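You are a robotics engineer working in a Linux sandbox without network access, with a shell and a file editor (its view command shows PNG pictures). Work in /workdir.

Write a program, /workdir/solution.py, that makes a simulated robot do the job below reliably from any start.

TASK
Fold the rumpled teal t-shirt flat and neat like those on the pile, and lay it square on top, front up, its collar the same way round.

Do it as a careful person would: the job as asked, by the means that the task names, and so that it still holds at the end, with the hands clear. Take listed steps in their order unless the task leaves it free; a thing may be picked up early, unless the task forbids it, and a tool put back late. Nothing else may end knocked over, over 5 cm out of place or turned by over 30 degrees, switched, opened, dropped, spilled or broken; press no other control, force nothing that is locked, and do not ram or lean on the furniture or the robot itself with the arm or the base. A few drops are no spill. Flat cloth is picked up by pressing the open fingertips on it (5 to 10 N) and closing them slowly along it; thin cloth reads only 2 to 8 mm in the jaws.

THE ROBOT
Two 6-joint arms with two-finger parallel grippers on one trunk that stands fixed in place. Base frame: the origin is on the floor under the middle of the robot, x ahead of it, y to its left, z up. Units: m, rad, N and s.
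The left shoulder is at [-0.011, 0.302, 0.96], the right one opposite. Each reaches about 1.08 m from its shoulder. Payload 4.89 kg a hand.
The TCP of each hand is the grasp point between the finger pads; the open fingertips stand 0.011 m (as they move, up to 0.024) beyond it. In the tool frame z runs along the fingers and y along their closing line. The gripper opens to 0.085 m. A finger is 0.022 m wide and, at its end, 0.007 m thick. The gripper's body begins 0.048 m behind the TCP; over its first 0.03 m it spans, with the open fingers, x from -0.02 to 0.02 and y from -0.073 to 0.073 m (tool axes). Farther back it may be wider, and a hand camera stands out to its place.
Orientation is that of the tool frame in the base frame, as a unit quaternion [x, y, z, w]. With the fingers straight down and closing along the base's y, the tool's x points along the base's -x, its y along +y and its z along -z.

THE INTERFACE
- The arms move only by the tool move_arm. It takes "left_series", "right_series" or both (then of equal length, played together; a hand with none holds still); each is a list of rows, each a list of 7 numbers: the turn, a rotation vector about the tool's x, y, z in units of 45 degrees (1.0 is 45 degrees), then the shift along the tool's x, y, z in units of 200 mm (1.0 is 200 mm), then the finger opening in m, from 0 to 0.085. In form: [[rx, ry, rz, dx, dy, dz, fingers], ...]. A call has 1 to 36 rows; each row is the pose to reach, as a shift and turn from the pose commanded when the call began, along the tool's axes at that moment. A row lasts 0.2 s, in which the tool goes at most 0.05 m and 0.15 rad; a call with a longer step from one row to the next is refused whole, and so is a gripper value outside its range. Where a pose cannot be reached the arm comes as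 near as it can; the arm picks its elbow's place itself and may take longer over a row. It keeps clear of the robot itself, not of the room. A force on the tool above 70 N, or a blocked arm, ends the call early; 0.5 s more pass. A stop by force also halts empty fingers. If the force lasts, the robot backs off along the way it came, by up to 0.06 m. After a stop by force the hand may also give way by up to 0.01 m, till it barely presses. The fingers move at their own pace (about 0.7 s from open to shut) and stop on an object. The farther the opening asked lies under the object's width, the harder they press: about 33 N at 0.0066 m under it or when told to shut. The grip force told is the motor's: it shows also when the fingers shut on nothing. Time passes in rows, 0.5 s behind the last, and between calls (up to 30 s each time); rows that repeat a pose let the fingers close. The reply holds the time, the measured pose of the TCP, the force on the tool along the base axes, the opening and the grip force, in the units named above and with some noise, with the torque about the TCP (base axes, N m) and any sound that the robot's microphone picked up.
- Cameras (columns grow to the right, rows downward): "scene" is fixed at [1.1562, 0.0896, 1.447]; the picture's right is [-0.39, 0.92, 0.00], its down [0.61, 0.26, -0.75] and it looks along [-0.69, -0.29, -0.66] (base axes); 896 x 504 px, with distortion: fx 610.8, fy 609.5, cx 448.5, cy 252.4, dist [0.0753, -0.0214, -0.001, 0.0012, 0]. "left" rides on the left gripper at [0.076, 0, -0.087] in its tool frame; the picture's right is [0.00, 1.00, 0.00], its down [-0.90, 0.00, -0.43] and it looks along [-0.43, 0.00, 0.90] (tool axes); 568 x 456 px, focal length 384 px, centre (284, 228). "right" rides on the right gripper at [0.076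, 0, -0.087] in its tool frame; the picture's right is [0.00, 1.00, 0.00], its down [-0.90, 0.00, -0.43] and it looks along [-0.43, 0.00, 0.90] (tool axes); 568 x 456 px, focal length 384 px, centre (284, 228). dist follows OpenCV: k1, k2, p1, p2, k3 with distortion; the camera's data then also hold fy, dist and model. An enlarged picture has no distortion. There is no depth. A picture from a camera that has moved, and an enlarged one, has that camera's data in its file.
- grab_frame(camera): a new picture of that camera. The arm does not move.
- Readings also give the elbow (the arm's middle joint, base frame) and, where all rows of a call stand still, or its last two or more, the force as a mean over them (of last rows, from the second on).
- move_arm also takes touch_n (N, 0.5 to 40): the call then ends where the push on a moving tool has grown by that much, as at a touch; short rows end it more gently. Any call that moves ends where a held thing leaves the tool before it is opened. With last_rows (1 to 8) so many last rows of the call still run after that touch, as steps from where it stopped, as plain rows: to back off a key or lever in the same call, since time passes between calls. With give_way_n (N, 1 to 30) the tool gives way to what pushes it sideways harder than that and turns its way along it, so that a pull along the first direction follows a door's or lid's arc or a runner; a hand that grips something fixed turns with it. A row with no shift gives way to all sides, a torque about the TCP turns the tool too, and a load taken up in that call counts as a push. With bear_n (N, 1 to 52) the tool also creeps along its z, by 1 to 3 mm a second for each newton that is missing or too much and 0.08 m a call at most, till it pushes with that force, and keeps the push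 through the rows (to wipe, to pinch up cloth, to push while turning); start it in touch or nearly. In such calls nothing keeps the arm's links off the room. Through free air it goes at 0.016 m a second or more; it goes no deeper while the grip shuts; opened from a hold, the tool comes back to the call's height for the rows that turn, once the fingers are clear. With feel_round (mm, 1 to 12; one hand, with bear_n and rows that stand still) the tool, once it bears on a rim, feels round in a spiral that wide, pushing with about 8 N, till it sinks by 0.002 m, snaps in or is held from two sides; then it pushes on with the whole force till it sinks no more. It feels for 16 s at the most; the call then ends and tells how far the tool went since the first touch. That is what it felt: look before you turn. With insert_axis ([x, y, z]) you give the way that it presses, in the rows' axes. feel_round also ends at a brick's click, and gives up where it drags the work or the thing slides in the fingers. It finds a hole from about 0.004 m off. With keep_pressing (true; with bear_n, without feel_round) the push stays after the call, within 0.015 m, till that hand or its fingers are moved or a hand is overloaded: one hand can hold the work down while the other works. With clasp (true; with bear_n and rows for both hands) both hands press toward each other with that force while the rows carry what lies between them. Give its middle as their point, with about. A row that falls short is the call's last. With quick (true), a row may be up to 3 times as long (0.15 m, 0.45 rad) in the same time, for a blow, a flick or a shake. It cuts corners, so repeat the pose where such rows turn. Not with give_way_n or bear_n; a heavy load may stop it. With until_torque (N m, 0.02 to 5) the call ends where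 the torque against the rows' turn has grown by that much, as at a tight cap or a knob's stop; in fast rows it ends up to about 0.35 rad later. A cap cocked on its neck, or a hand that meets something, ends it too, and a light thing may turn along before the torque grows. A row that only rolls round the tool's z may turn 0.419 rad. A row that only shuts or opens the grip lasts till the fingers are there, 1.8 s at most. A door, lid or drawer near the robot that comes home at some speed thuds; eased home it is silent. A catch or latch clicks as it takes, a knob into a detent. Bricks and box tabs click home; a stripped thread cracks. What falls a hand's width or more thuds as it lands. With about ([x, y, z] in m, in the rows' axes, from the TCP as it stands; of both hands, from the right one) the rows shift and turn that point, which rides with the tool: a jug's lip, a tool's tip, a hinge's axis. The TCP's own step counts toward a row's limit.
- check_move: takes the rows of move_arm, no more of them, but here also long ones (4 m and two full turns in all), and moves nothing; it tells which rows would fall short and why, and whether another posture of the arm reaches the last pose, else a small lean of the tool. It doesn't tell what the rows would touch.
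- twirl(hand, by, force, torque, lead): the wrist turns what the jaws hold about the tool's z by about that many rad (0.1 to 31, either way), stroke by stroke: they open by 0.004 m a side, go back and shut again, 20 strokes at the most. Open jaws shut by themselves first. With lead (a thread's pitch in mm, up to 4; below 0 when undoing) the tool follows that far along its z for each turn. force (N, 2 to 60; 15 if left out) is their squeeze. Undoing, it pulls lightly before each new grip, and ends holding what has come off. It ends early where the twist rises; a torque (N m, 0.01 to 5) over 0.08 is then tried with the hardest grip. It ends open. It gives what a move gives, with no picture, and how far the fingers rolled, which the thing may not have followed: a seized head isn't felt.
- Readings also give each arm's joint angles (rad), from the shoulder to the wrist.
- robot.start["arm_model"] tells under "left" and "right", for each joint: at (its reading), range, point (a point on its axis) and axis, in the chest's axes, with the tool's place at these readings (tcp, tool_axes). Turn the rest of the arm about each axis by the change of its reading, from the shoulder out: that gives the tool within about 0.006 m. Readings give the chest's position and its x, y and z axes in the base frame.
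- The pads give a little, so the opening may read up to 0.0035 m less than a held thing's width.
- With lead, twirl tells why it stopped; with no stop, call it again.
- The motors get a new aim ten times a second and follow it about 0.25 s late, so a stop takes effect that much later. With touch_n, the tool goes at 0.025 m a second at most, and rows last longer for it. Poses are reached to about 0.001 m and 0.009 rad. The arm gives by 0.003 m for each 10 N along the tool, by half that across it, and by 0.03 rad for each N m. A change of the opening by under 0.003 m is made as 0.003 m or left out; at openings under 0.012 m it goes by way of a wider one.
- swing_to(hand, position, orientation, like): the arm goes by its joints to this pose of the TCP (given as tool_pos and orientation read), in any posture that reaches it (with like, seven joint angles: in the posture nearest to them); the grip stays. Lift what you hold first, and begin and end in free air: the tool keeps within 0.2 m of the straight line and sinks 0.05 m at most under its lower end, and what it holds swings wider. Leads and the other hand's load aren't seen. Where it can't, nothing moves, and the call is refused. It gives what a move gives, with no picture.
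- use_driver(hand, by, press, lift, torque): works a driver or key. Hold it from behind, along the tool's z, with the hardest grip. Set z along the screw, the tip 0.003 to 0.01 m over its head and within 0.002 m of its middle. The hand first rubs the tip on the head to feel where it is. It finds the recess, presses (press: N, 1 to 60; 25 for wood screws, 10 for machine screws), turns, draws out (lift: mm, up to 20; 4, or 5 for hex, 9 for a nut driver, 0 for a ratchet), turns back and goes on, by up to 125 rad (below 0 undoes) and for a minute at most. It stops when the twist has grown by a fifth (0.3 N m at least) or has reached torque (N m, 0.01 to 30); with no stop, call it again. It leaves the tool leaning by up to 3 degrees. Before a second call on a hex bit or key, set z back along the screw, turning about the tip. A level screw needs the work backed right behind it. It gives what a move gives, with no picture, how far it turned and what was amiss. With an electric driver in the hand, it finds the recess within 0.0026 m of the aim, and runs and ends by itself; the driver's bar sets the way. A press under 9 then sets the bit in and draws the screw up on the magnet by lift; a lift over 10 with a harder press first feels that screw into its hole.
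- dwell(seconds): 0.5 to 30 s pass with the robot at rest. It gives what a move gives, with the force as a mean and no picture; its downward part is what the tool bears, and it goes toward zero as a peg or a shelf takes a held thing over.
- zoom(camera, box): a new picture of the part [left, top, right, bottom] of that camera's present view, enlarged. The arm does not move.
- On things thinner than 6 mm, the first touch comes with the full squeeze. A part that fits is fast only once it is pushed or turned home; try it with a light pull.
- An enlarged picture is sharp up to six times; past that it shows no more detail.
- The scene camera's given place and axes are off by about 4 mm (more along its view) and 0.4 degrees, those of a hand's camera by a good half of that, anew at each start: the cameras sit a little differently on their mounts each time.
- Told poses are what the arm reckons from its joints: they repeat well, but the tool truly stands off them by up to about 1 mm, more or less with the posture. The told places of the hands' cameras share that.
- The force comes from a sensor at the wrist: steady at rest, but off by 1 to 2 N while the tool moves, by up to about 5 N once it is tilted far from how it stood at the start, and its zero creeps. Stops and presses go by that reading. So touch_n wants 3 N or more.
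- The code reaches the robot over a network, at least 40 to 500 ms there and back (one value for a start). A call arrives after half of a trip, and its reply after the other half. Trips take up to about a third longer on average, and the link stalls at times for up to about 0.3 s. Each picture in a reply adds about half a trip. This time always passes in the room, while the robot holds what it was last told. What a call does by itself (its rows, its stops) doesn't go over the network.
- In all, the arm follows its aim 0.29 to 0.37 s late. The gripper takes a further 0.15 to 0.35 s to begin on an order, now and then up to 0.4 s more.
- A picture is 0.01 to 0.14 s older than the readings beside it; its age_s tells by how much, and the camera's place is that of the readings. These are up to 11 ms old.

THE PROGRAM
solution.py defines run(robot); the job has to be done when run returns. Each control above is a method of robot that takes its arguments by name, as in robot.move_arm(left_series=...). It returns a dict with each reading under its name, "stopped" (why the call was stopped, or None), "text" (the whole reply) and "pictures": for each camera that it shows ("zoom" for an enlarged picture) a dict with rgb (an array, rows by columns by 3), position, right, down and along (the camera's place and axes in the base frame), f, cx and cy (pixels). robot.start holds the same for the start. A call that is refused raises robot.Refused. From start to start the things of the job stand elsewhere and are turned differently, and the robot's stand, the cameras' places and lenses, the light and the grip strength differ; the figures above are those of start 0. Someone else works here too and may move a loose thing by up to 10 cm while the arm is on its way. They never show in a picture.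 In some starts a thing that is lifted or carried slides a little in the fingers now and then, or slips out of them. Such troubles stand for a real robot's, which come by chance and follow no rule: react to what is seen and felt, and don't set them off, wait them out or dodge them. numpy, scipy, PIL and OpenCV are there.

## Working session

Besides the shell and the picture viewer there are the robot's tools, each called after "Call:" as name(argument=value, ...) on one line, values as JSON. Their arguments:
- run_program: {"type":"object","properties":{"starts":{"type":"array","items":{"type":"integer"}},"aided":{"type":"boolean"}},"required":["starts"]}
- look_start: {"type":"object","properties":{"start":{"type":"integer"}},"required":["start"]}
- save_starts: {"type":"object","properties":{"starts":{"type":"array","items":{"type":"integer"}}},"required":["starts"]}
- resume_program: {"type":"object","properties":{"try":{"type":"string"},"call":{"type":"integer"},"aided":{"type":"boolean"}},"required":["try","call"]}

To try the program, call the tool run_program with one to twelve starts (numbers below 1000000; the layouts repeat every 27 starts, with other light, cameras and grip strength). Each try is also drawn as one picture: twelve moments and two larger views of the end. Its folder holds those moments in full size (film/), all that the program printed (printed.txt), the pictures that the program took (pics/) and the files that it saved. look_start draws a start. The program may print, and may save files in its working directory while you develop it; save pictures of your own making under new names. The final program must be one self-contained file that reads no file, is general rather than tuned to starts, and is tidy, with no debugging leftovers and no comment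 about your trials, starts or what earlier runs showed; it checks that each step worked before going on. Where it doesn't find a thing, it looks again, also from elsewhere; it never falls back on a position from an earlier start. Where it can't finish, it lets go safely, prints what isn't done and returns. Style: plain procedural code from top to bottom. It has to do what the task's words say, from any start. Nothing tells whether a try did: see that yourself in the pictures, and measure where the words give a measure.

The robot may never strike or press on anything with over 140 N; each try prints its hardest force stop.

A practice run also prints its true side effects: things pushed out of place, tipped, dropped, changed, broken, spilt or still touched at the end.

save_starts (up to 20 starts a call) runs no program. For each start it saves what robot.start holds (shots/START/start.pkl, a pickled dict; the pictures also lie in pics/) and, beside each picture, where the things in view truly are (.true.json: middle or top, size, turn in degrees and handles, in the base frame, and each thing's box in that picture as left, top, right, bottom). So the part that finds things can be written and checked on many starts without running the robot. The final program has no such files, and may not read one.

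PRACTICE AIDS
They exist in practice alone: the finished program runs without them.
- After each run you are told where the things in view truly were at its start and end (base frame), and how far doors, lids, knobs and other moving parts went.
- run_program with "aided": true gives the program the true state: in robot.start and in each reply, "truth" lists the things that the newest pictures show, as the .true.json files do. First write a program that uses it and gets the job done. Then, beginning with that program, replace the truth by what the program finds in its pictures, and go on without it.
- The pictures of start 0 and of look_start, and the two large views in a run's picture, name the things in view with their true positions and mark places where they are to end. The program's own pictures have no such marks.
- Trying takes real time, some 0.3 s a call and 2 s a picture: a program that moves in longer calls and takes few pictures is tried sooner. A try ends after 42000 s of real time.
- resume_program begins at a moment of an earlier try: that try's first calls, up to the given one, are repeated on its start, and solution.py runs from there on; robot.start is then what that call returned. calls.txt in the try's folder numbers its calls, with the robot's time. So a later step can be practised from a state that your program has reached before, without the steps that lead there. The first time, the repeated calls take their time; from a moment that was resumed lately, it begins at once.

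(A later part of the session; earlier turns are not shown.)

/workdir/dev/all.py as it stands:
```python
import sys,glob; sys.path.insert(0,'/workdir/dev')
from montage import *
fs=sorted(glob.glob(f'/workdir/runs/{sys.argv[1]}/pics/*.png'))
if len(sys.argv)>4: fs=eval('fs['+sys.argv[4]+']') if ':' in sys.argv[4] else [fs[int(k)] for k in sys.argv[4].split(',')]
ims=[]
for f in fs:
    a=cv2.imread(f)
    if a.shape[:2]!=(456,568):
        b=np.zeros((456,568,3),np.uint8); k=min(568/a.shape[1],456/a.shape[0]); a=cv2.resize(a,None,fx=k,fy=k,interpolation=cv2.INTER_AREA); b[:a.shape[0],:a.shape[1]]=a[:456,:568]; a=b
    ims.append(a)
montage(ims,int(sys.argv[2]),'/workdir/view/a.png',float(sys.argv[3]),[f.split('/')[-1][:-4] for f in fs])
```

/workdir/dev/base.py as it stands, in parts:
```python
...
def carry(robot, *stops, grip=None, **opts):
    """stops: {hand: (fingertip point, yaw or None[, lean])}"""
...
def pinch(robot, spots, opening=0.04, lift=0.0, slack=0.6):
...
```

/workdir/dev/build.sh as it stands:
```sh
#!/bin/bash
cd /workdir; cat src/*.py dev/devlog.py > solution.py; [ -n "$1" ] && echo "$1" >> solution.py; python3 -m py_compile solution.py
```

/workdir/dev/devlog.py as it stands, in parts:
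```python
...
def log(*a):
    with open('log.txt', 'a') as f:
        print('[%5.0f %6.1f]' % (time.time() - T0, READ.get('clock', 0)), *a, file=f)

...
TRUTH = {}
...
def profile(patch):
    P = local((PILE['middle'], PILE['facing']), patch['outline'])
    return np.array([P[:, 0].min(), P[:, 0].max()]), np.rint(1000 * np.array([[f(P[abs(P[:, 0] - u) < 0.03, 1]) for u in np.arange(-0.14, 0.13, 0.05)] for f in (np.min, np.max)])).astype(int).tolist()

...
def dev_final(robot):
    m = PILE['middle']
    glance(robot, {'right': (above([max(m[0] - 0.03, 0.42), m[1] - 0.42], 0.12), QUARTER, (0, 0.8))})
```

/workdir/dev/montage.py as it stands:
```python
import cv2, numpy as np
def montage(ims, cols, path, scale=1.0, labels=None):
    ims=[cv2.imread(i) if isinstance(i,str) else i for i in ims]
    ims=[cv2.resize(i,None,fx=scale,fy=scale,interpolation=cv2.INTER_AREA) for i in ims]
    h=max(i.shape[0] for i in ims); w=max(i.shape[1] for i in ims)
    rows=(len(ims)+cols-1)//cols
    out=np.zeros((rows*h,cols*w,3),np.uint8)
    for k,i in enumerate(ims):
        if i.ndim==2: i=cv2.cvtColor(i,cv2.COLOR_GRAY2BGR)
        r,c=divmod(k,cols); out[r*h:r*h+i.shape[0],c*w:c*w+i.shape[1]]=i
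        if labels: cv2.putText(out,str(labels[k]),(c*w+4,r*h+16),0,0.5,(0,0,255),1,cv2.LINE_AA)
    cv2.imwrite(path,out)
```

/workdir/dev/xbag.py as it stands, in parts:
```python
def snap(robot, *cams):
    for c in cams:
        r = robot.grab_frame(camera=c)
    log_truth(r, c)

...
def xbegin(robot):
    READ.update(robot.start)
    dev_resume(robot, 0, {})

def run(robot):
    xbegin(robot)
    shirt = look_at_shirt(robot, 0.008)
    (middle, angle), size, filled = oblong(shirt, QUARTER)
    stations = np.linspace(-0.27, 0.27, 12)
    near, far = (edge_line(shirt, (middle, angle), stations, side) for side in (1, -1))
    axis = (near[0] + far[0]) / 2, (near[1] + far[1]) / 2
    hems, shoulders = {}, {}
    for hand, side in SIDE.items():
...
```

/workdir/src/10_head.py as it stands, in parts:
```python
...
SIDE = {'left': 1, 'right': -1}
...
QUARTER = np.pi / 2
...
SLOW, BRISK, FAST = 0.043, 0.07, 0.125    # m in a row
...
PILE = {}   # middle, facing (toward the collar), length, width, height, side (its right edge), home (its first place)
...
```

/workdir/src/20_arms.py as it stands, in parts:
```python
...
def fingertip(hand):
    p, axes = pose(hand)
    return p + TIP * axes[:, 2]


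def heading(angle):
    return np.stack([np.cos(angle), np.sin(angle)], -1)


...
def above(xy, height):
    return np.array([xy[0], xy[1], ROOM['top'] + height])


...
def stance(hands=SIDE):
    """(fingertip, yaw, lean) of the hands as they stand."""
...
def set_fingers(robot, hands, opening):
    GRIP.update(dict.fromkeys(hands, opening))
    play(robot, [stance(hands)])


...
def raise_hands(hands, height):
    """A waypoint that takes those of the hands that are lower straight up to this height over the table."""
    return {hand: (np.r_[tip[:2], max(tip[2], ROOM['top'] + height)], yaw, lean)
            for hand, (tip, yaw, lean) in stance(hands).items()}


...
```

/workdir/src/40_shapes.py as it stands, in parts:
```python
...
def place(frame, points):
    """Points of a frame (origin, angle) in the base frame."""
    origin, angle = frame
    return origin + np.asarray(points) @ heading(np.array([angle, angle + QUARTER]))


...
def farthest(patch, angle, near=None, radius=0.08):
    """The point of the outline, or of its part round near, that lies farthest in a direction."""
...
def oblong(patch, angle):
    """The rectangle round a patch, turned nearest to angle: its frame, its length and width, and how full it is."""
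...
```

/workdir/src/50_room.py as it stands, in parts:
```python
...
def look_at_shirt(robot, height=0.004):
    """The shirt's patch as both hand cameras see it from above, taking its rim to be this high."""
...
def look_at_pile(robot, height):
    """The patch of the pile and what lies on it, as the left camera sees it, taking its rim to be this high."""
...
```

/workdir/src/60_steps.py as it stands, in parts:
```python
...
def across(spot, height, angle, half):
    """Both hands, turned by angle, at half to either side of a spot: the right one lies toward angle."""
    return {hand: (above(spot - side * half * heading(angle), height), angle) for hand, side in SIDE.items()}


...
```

View /workdir/view/a.png

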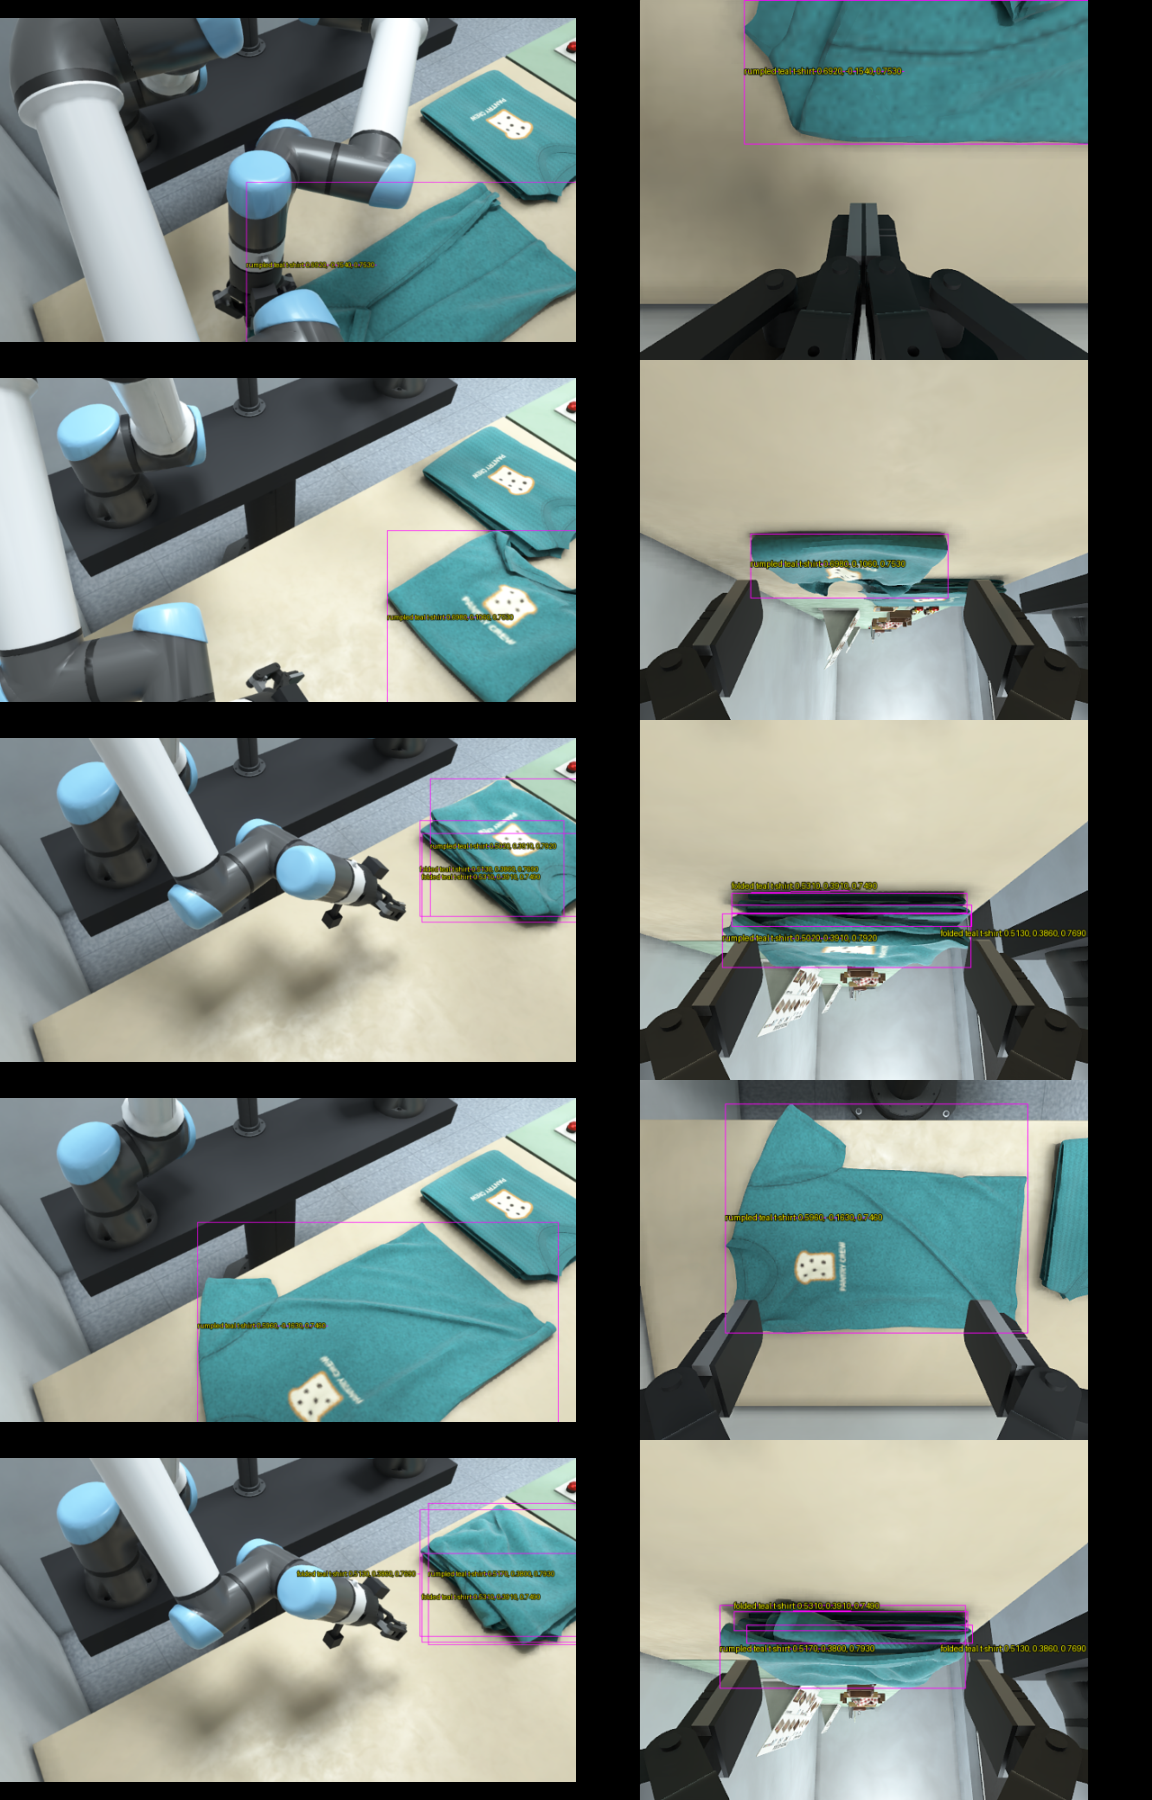

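```bash
cd /workdir; for r in 026 027; do dev/lg ${r}_start4 0 200 250 | grep -v ' q '; done; grep -n "variant" -B3 -A12 runs/027_start4/solution.py | sed -n 1,60p | cut -c1-190; python3 - <<'EOF'
import cv2,numpy as np
ims=[cv2.imread(f'runs/{r}/film.png')[600:1000] for r in ('025_start4','026_start4','027_start4')]
cv2.imwrite('view/a.png',cv2.resize(np.vstack(ims),None,fx=0.9,fy=0.9))
EOF
ls runs/026_start4 runs/027_start4
```

```text
118.9] variant 0 1798976243.2882004
118.9] pinch {'left': (([.641, -.126]), .03, .03), 'right': (([.88, -.12]), .03, .03)} .0
124.4] move 1 r [.881 -.119 .749] ln[.01 .01] off .005 F[-1.2, -2.3, 15.9] w.008 l [.642 -.128 .75] ln[.07 .] off .006 F[-.6, .3, 13.9] w.0068 
126.5] move 7 l [.644 -.246 .991] ln[.02 -.1] off .009 F[.6, .3, -.7] w.0061 r [.885 -.24 .991] ln[-.01 .] off .009 F[-.7, .5, -1.0] w.0072 
126.5] truth scene [[.7, -.362, .746], [.831, -.363, .749], [.695, -.269, .771], [.83, -.276, .794]] [.77, -.376, .742] .13 1.009
128.4] move 4 l [.644 -.296 1.139] ln[.24 -.36] off .001 F[1.0, .0, -1.4] w.0057 r [.886 -.29 1.14] ln[.15 .04] off .000 F[-2.2, -.8, -1.2] w.0072 
128.4] truth right [[.665, -.297, .84], [.879, -.281, .832], [.757, -.277, .885], [.801, -.303, .91]] [.778, -.252, .8] .07 1.158
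134.9] move 25 l [.802 .583 1.181] ln[.01 .] off .002 F[-.2, -2.6, -.5] w.0049 r [.814 .342 1.179] ln[.88 .89] off .001 F[-3.6, 3.2, -3.0] w.0068 
134.9] truth right [[.788, .578, .875], [.83, .37, .886], [.788, .448, .935], [.822, .481, .921]] [.824, .424, .85] .08 1.203
136.6] move 2 l [.805 .583 1.114] ln[-. -.] off .000 F[.4, -1.3, -.3] w.0049 r [.817 .342 1.114] ln[.76 .77] off .000 F[-1.9, 2.1, -2.1] w.0068 
136.6] truth right [[.793, .579, .808], [.828, .366, .818], [.801, .447, .866], [.828, .483, .853]] [.835, .427, .782] .08 1.138
139.1] move 7 l [.618 .575 .98] ln[-. .] off .001 F[.1, -.7, -.8] w.0049 r [.629 .332 .981] ln[.19 .2] off .001 F[-.7, 1.1, .0] w.0068 
139.1] truth left [[.771, .582, .771], [.786, .367, .783], [.709, .451, .785], [.735, .473, .783]] [.826, .439, .742] .2 1.0
141.4] move 7 l [.457 .567 .8] ln[.01 .01] off .001 F[1.8, .1, 2.3] w.0049 r [.469 .324 .801] ln[. -.] off .001 F[1.6, .9, 1.6] w.0068 
143.2] move 1 l [.456 .567 .8] ln[. .] off .000 F[.4, .4, .2] w.035 r [.468 .324 .8] ln[. -.] off .001 F[.7, .5, .8] w.035 
147.8] truth right [[.734, .597, .78], [.748, .366, .784], [.689, .456, .791], [.71, .476, .789]] [.796, .446, .781] .32 .819
149.7] move 1 l [.651 .453 1.131] ln[-.34 .] off .000 F[.2, .2, -.6] w.0851 r [.588 .032 .859] ln[. .8] off .000 F[-.6, 2.5, .3] w.0851 
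149.7] truth left [[.734, .597, .78], [.748, .366, .784], [.689, .456, .791], [.71, .476, .789]] [.796, .446, .781] .32 .819
118.9] variant 1 1798976733.855276
118.9] pinch {'left': (([.686, -.125]), .03, .03), 'right': (([.835, -.121]), .03, .03)} .0
124.1] move 1 r [.836 -.121 .749] ln[. .] off .005 F[-.7, -3.0, 16.7] w.0072 l [.686 -.125 .752] ln[.37 .01] off .005 F[1.0, 2.3, 12.2] w.0065 
127.1] move 7 l [.688 -.246 .992] ln[.34 -.07] off .008 F[1.3, .3, -1.4] w.0057 r [.84 -.24 .99] ln[-.01 .] off .010 F[-.7, -.4, -.6] w.0068 
127.1] truth scene [[.698, -.358, .746], [.829, -.352, .751], [.691, -.269, .775], [.827, -.271, .793]] [.769, -.371, .742] .12 1.013
130.1] move 4 l [.689 -.295 1.139] ln[.29 -.45] off .000 F[.7, .2, -.9] w.0057 r [.841 -.291 1.14] ln[.03 .07] off .001 F[-1.9, .5, .1] w.0068 
130.1] truth right [[.664, -.31, .843], [.862, -.294, .843], [.704, -.289, .919], [.813, -.301, .924]] [.773, -.272, .798] .07 1.161
130.1] strained {'left': ([.804, .538, 1.179]), 'right': ([.812, .386, 1.179])} .026
136.5] move 25 l [.804 .536 1.177] ln[. -.01] off .003 F[.3, -6.9, -1.0] w.0057 r [.804 .368 1.177] ln[.83 .94] off .020 F[-2.2, 8.1, -3.5] w.0065 ['right hand out of reach, approached as far as the arm can: row 24 (row 24: joint 3 at its end (1 is a
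136.5] truth right [[.788, .596, .879], [.818, .402, .872], [.823, .47, .943], [.78, .46, .937]] [.833, .461, .84] .07 1.202
136.5] strained {'left': ([.807, .538, 1.114]), 'right': ([.815, .387, 1.114])} .017
138.0] move 2 l [.807 .539 1.115] ln[-. -.] off .001 F[.4, -5.6, .8] w.0057 r [.808 .375 1.145] ln[.84 .95] off .033 F[-2.8, 7.2, -4.3] w.0065 ['right hand out of reach, approached as far as the arm can: row 2 (row 2: joint 3 at its end (1 is at the 
957-            TRUTH.update(t)
958-            log('truth', tag, t['own_corners'], t['neck'], t['lies_open'], t['top_z'])
959-
960:def variant(tag):
961:    os.makedirs('/tmp/variants', exist_ok=True)
962-    for k in range(100):
963-        try:
964:            os.mkdir(f'/tmp/variants/{tag}_{k}')
965:            log('variant', k, time.time())
966-            return k
967-        except FileExistsError:
968-            pass
969-
970-DEV_ROUNDS, DEV_STOP = 7, True
971-MAPS = []
972-def save_map(views, patch, height=0.004):
973-    z = ROOM['top'] + height
974-    w = [on_level(v, 'clear', z) for v in views]
975-    a = (sum(on_level(v, 'rgb', z) * k[..., None] for v, k in zip(views, w)) / (sum(w)[..., None] + 1e-6)).astype(np.uint8)[..., ::-1].copy()
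976-    a[xy_cell(patch['outline'])] = (0, 0, 255)
977-    r0, c0 = xy_cell([ROOM['edge'] - 0.06, ROOM['wall'] - 0.02])
--
1013-    READ.update(robot.start)
1014-    dev_resume(robot, 0, 0)
1015-    PILE.update(middle=np.array([0.617, 0.453]), facing=0.0487, height=0.036)
1016:    k = variant('g1')
1017-    half = [0.12, 0.075, 0.095][k]
1018-    angle, fold, middle = 1.597, np.array([0.7605, -0.123]), np.array([0.766, -0.276])
1019-    pinch(robot, {h: (a[0][:2], a[1]) for h, a in across(fold, 0, angle - QUARTER, half).items()}, opening=0.05, height=0.001)
1020-    half += 0.001
1021-    way = way_onto_pile(PILE['middle'], half)
1022-    high = 0.35 + PILE['height'] + 0.05
1023-    lift = [across(fold - back * heading(angle), height, angle - QUARTER, half) for back, height in ((0.012, 0.08), (0.12, 0.26), (0.17, 0.40))]
1024-    midway = across((middle + PILE['middle']) / 2, high, (angle + PILE['facing']) / 2 - QUARTER, half)
1025-    carry(robot, *lift[:2]); snap(robot, 'scene')
1026-    carry(robot, lift[2]); snap(robot, 'scene', 'left', 'right')
1027-    carry(robot, midway, way[0], settle=1); snap(robot, 'left', 'right')
1028-    carry(robot, way[1]); snap(robot, 'left', 'right')
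runs/026_start4:
calls.txt
film.png
log.txt
printed.txt
solution.py

runs/027_start4:
calls.txt
film.png
log.txt
printed.txt
solution.py
```

```bash
cd /workdir; python3 - <<'EOF'
s=open('dev/xbag.py').read()
head=s[:s.index('def run(robot)')]
open('dev/xhead.py','w').write(head)
open('dev/xbag.py','w').write('''
def xcorners(shirt, axis, end):
    return {h: farthest(shirt, axis + np.arctan2(side, end * 0.8)) for h, side in SIDE.items()}

def run(robot):
    xbegin(robot)
    shirt = look_at_shirt(robot, 0.008)
    (middle, angle), size, filled = oblong(shirt, QUARTER)
    hems, shoulders = xcorners(shirt, angle, 1), xcorners(shirt, angle, -1)
    log('hems', hems, 'shoulders', shoulders)
    d = heading(angle); yaw = angle - QUARTER
    pinch(robot, shirt, {h: (place((shoulders[h], angle), (0.013, -0.017 * s)), yaw - s * 0.78) for h, s in SIDE.items()}, opening=0.05, least=0.003)
    snap(robot, 'left', 'right')
    st = stance()
    a = {h: fingertip(h)[:2] for h in SIDE}; b = {h: place((hems[h], angle), (-0.008, -0.017 * s)) for h, s in SIDE.items()}
    def at(t, on=0, z=0):
        return {h: (above((a[h] + b[h]) / 2 + np.cos(t) * (a[h] - b[h]) / 2 + on * heading(angle + s * 0.6), z + 0.005 + 0.8 * norm(a[h] - b[h]) / 2 * np.sin(t) + 0.012 * min(t, 1)), st[h][1] * np.cos(t)) for h, s in SIDE.items()}
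    carry(robot, *[at(t) for t in np.linspace(0, np.pi, 8)[1:]])
    snap(robot, 'scene', 'left', 'right')
    set_fingers(robot, SIDE, 0.04)
    carry(robot, at(np.pi, 0.045), at(np.pi, 0.05, 0.08))
    snap(robot, 'left', 'right')
    PILE['side'] += 0.0
    shirt = look_at_shirt(robot, 0.011)
    (middle, angle), size, filled = oblong(shirt, QUARTER)
    log('   packet', middle, round(angle, 3), size, round(filled, 2))
    d = heading(angle); yaw = angle - QUARTER
    tips = xcorners(shirt, angle, 1)
    log('tips', tips)
    b = {h: place((hems[h], angle), (-0.02, -0.02 * s)) for h, s in SIDE.items()}
    pinch(robot, shirt, {h: (b[h], yaw - s * 0.78) for h, s in SIDE.items()}, opening=0.075, least=0.003)
    snap(robot, 'left', 'right')
    st = stance()
    half, c = norm(b['left'] - b['right']) / 2, (b['left'] + b['right']) / 2
    def acr(spot, height, ang, half):
        return {h: (w[0], w[1] + st[h][1] - yaw) for h, w in across(spot, height, ang, half).items()}
    carry(robot, *[acr(c - on * d, height, yaw, half) for on, height in ((0.012, 0.08), (0.1, 0.23))], settle=1)
    snap(robot, 'scene', 'left', 'right')
    if min(p[2] for p in TRUTH['own_corners'][:2]) < 0.85: return
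    carry(robot, *[acr(c - on * d, height, yaw, half) for on, height in ((0.2, 0.32), (0.22, 0.4))], settle=1)
    L, F = PILE['size'][0], heading(PILE['facing'])
    way = [acr(PILE['middle'] + (along - L / 2) * F, PILE['height'] + height, PILE['facing'] - QUARTER, half)
           for along, height in ((0, 0.36), (0, 0.29), (0.13, 0.19), (0.25, 0.08), (L - 0.056, 0.02))]
    start, end = c - 0.22 * d, PILE['middle'] - L / 2 * F
    turn = [acr(start + k * (end - start), 0.4, yaw + k * (PILE['facing'] - angle), half) for k in (0.25, 0.5, 0.75)]
    carry(robot, *turn, way[0], settle=2)
    snap(robot, 'scene')
    carry(robot, *way[1:])
    snap(robot, 'left', 'right')
    set_fingers(robot, SIDE, 0.06)
    carry(robot, {h: (fingertip(h) + np.r_[0.03 * heading(PILE['facing'] + s * 0.78), 0.0],) for h, s in SIDE.items()})
    carry(robot, raise_hands(SIDE, 0.14), {'left': (above(fingertip('left'), 0.3), 0), 'right': (above([0.5, -0.2], 0.35), 0)}, pace=FAST)
    patch = look_at_pile(robot, PILE['height'] + 0.01)
    log('   stacked', *oblong(patch, PILE['facing'])[1:], profile(patch))
    dev_final(robot)
''')
EOF
cat > dev/xb <<'EOF'
#!/bin/bash
cd /workdir; dev/build.sh "$(cat dev/xhead.py $1)"
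EOF
chmod +x dev/xb; dev/xb dev/xbag.py
```

```text
(no output)
```

Call:
resume_program(try="030_start11", call=57, aided=true)

```text
start 11: the program ran to its end; ended at 147 s after 40 calls; force stops 0; side effects: none; picture: runs/032_start11/film.png
truly, at the start (base frame, m): rumpled teal t-shirt middle [0.589, -0.329, 0.783], its own corners (two of the hem, then the upper outer ends) [[0.459, -0.307, 0.745], [0.615, -0.32, 0.747], [0.482, -0.43, 0.742], [0.515, -0.257, 0.741]], the middle of its top edge [0.721, -0.381, 0.746], 14% lying open
truly, at the end (base frame, m): rumpled teal t-shirt middle [0.618, 0.421, 0.795], its own corners (two of the hem, then the upper outer ends) [[0.724, 0.483, 0.781], [0.71, 0.393, 0.785], [0.635, 0.387, 0.791], [0.618, 0.569, 0.78]], the middle of its top edge [0.774, 0.431, 0.781], 25% lying open; folded teal t-shirt middle [0.613, 0.436, 0.769], turned -89.0 degrees
```

```bash
cd /workdir; dev/lg 032_start11 95 150 260 | grep -v ' q '; python3 dev/all.py 032_start11 5 0.62 '2:'
```

```text
98.1] truth right [[.688, .189, .757], [.775, .185, .758], [.663, -.355, .75], [.821, -.341, .763]] [.75, -.469, .742] .5 .771
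98.1] look .166 cut .0 2 print 0
98.1] hems {'left': ([.624, .192]), 'right': ([.874, .188])} shoulders {'left': ([.626, -.452]), 'right': ([.882, -.444])}
98.1] pinch [.643 -.439 -.77 -.77] [.865 -.431 .79 .79] .0
103.6] move 1 r [.865 -.43 .746] ln[-. .] off .003 F[-3.1, 1.5, 10.2] w.0053 l [.644 -.438 .752] ln[.44 -.42] off .004 F[3.1, 2.9, 5.7] w.0055 
103.6] truth right [[.689, .178, .758], [.776, .175, .758], [.67, -.374, .746], [.816, -.36, .764]] [.753, -.477, .742] .5 .77
109.5] move 24 l [.644 .183 .754] ln[-.01 -.] off .004 F[.3, -.9, 1.5] w.0044 r [.86 .179 .754] ln[.23 .27] off .004 F[.1, -1.9, 4.8] w.004 
109.5] truth right [[.688, .179, .754], [.767, .178, .747], [.811, .046, .749], [.597, .047, .741]] [.751, .218, .742] .27 .784
112.4] move 1 l [.643 .184 .754] ln[-.01 .01] off .001 F[.1, -.1, .2] w.0405 r [.86 .179 .757] ln[.23 .26] off .003 F[.3, -.3, 3.9] w.0405 
114.0] move 4 l [.613 .226 .836] ln[. -.] off .001 F[.9, .2, -.5] w.0405 r [.884 .222 .831] ln[.46 .38] off .006 F[.3, -.7, .4] w.04 
114.0] truth right [[.688, .185, .754], [.766, .187, .746], [.814, .056, .749], [.598, .05, .741]] [.751, .231, .742] .28 .783
117.0] truth right [[.688, .185, .754], [.766, .187, .746], [.814, .056, .749], [.598, .05, .741]] [.751, .231, .742] .28 .783
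117.0] look .093 cut .0 2 print 103
117.0] packet [.747 .066] 1.588 [.363 .313] .81
117.0] tips {'left': ([.62 , .204]), 'right': ([.892, .224])}
117.0] pinch [.644 .172 -.763 -.763] [.854 .168 .797 .947] .0
122.5] move 1 r [.853 .169 .751] ln[.21 .29] off .005 F[-5.4, -.1, 10.2] w.0121 l [.647 .172 .747] ln[.01 -.] off .005 F[6.3, -.3, 10.2] w.018 
123.4] move 1 r [.853 .169 .751] ln[.21 .29] off .000 F[-6.6, .2, 10.2] w.0108 l [.648 .173 .748] ln[.01 .] off .001 F[7.0, 1.2, 10.2] w.0077 
123.4] truth right [[.692, .17, .747], [.784, .176, .745], [.808, .068, .749], [.602, .078, .741]] [.759, .204, .751] .23 .783
126.0] move 8 l [.647 .069 .965] ln[.01 -.04] off .006 F[7.7, .7, -1.0] w.0077 r [.854 .072 .963] ln[.1 .27] off .007 F[-6.9, -.3, -.5] w.0103 
126.0] truth right [[.688, .084, .952], [.793, .083, .943], [.81, .024, .903], [.622, .052, .865]] [.759, .102, .96] .13 .995
128.7] move 7 l [.651 -.051 1.139] ln[-.01 -.] off .003 F[7.6, .3, -1.0] w.0077 r [.857 -.049 1.141] ln[.15 .41] off .002 F[-6.6, -.9, -.8] w.0103 
133.3] move 19 l [.43 .539 1.137] ln[-.1 .1] off .004 F[1.0, -6.4, -.7] w.0068 r [.44 .334 1.134] ln[.1 .13] off .006 F[.3, 5.2, -.5] w.0097 
133.3] truth scene [[.458, .497, 1.104], [.447, .398, 1.111], [.399, .374, 1.077], [.418, .559, 1.029]] [.465, .43, 1.121] .11 1.167
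136.6] move 12 l [.731 .546 .796] ln[-.01 -.] off .002 F[-.9, -8.6, 1.8] w.0068 r [.734 .333 .796] ln[.3 .29] off .002 F[-1.3, 8.2, 2.6] w.0097 
136.6] truth right [[.725, .488, .781], [.709, .392, .785], [.635, .387, .792], [.618, .569, .78]] [.764, .434, .789] .24 .834
139.2] move 1 l [.731 .546 .795] ln[-.01 -.] off .001 F[.2, -.3, -.2] w.0605 r [.734 .333 .796] ln[.3 .29] off .000 F[.0, -.1, .9] w.0605 
140.2] move 1 l [.753 .568 .796] ln[.01 .] off .001 F[.4, -.4, -.6] w.0605 r [.758 .309 .795] ln[.27 .31] off .004 F[.4, .0, .8] w.0605 
144.6] stacked [.361 .305] .8473259188982308 (([-.173, .189]), [[-168, -168, -155, -154, -146, -144], [135, 134, 135, 136, 135, 135]])
146.9] truth right [[.724, .483, .781], [.71, .393, .785], [.635, .387, .791], [.618, .569, .78]] [.774, .431, .781] .25 .833
```

View /workdir/view/a.png

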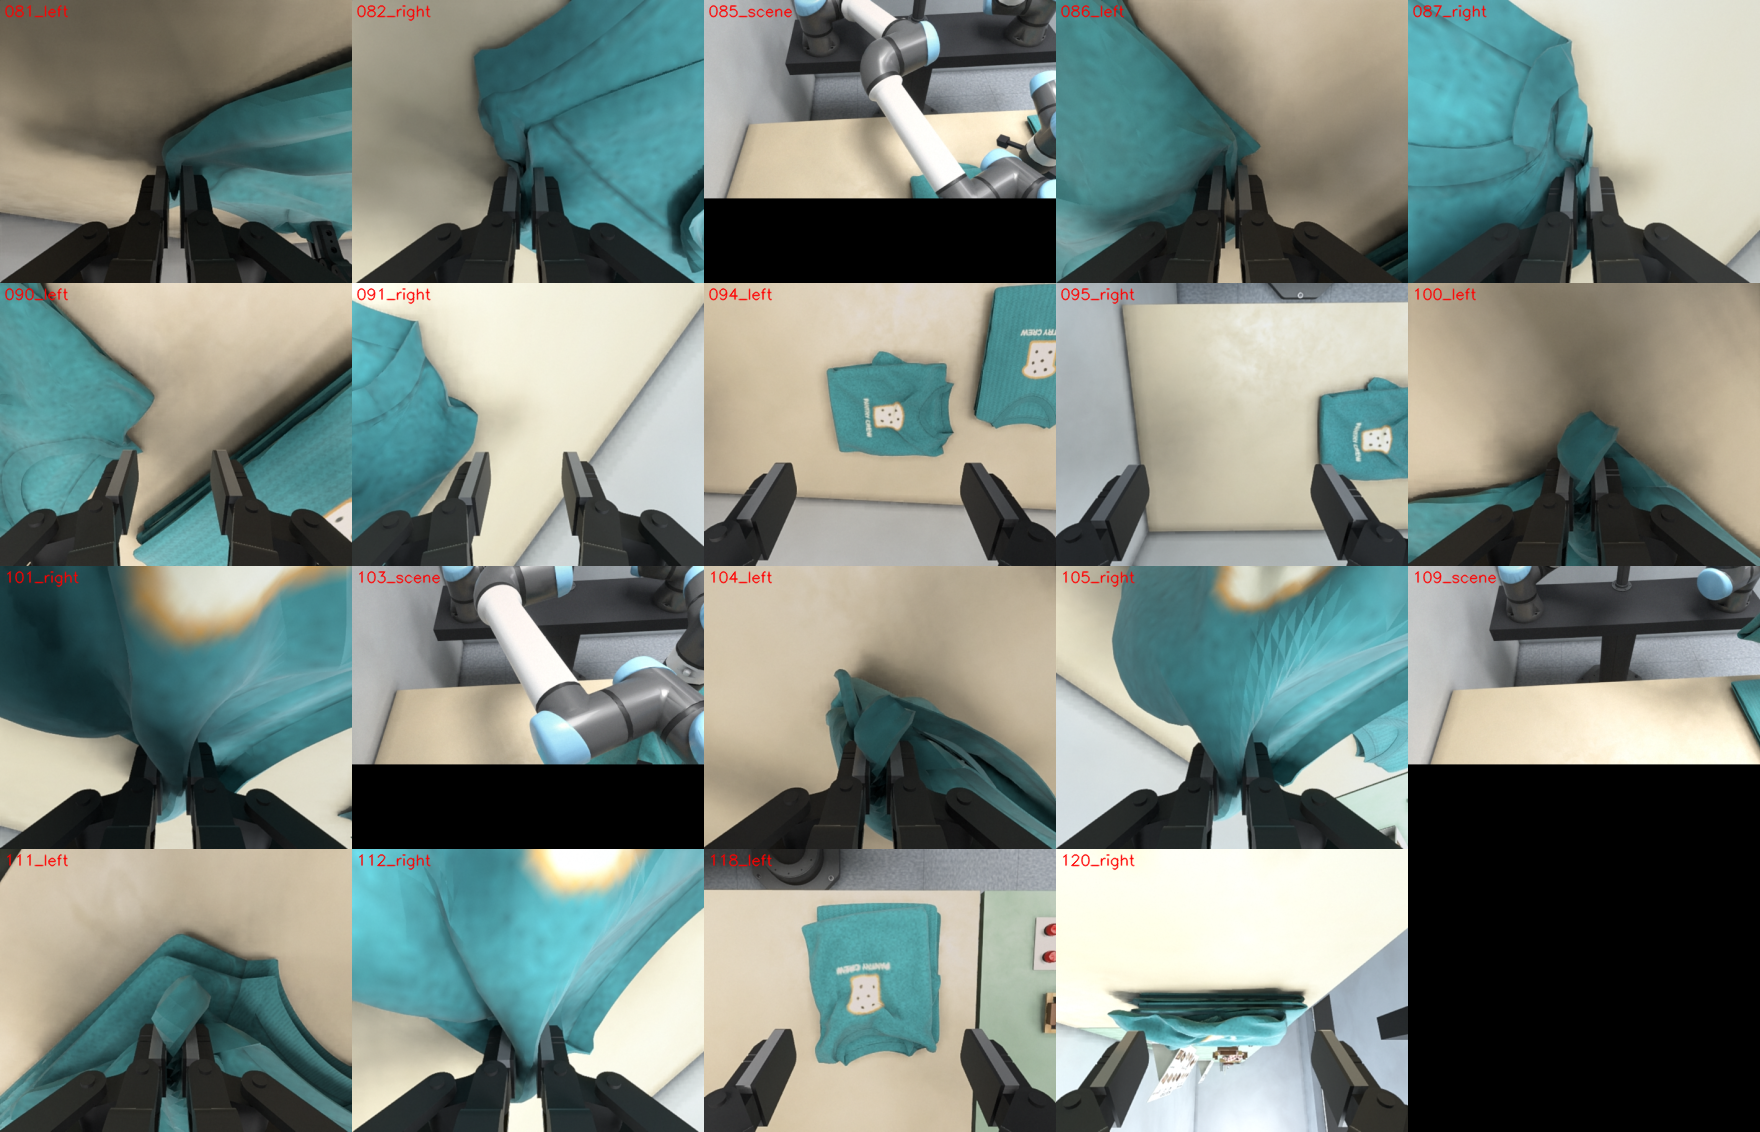

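```bash
cd /workdir; python3 - <<'EOF'
import cv2,numpy as np
P='runs/032_start11/pics/'
a=cv2.imread(P+'094_left.png')[80:320,170:440]; b=cv2.imread(P+'118_left.png')[60:380,110:430]; c=cv2.imread(P+'120_right.png')[190:350,60:440][::-1,::-1]
f=lambda x,h:cv2.resize(x,None,fx=h/x.shape[0],fy=h/x.shape[0],interpolation=cv2.INTER_CUBIC)
top=np.hstack([f(a,600),f(b,600)]); c=cv2.resize(c,(top.shape[1],int(top.shape[1]*160/380)),interpolation=cv2.INTER_CUBIC)
cv2.imwrite('view/a.png',np.vstack([top,c]))
EOF
```

```text
(no output)
```

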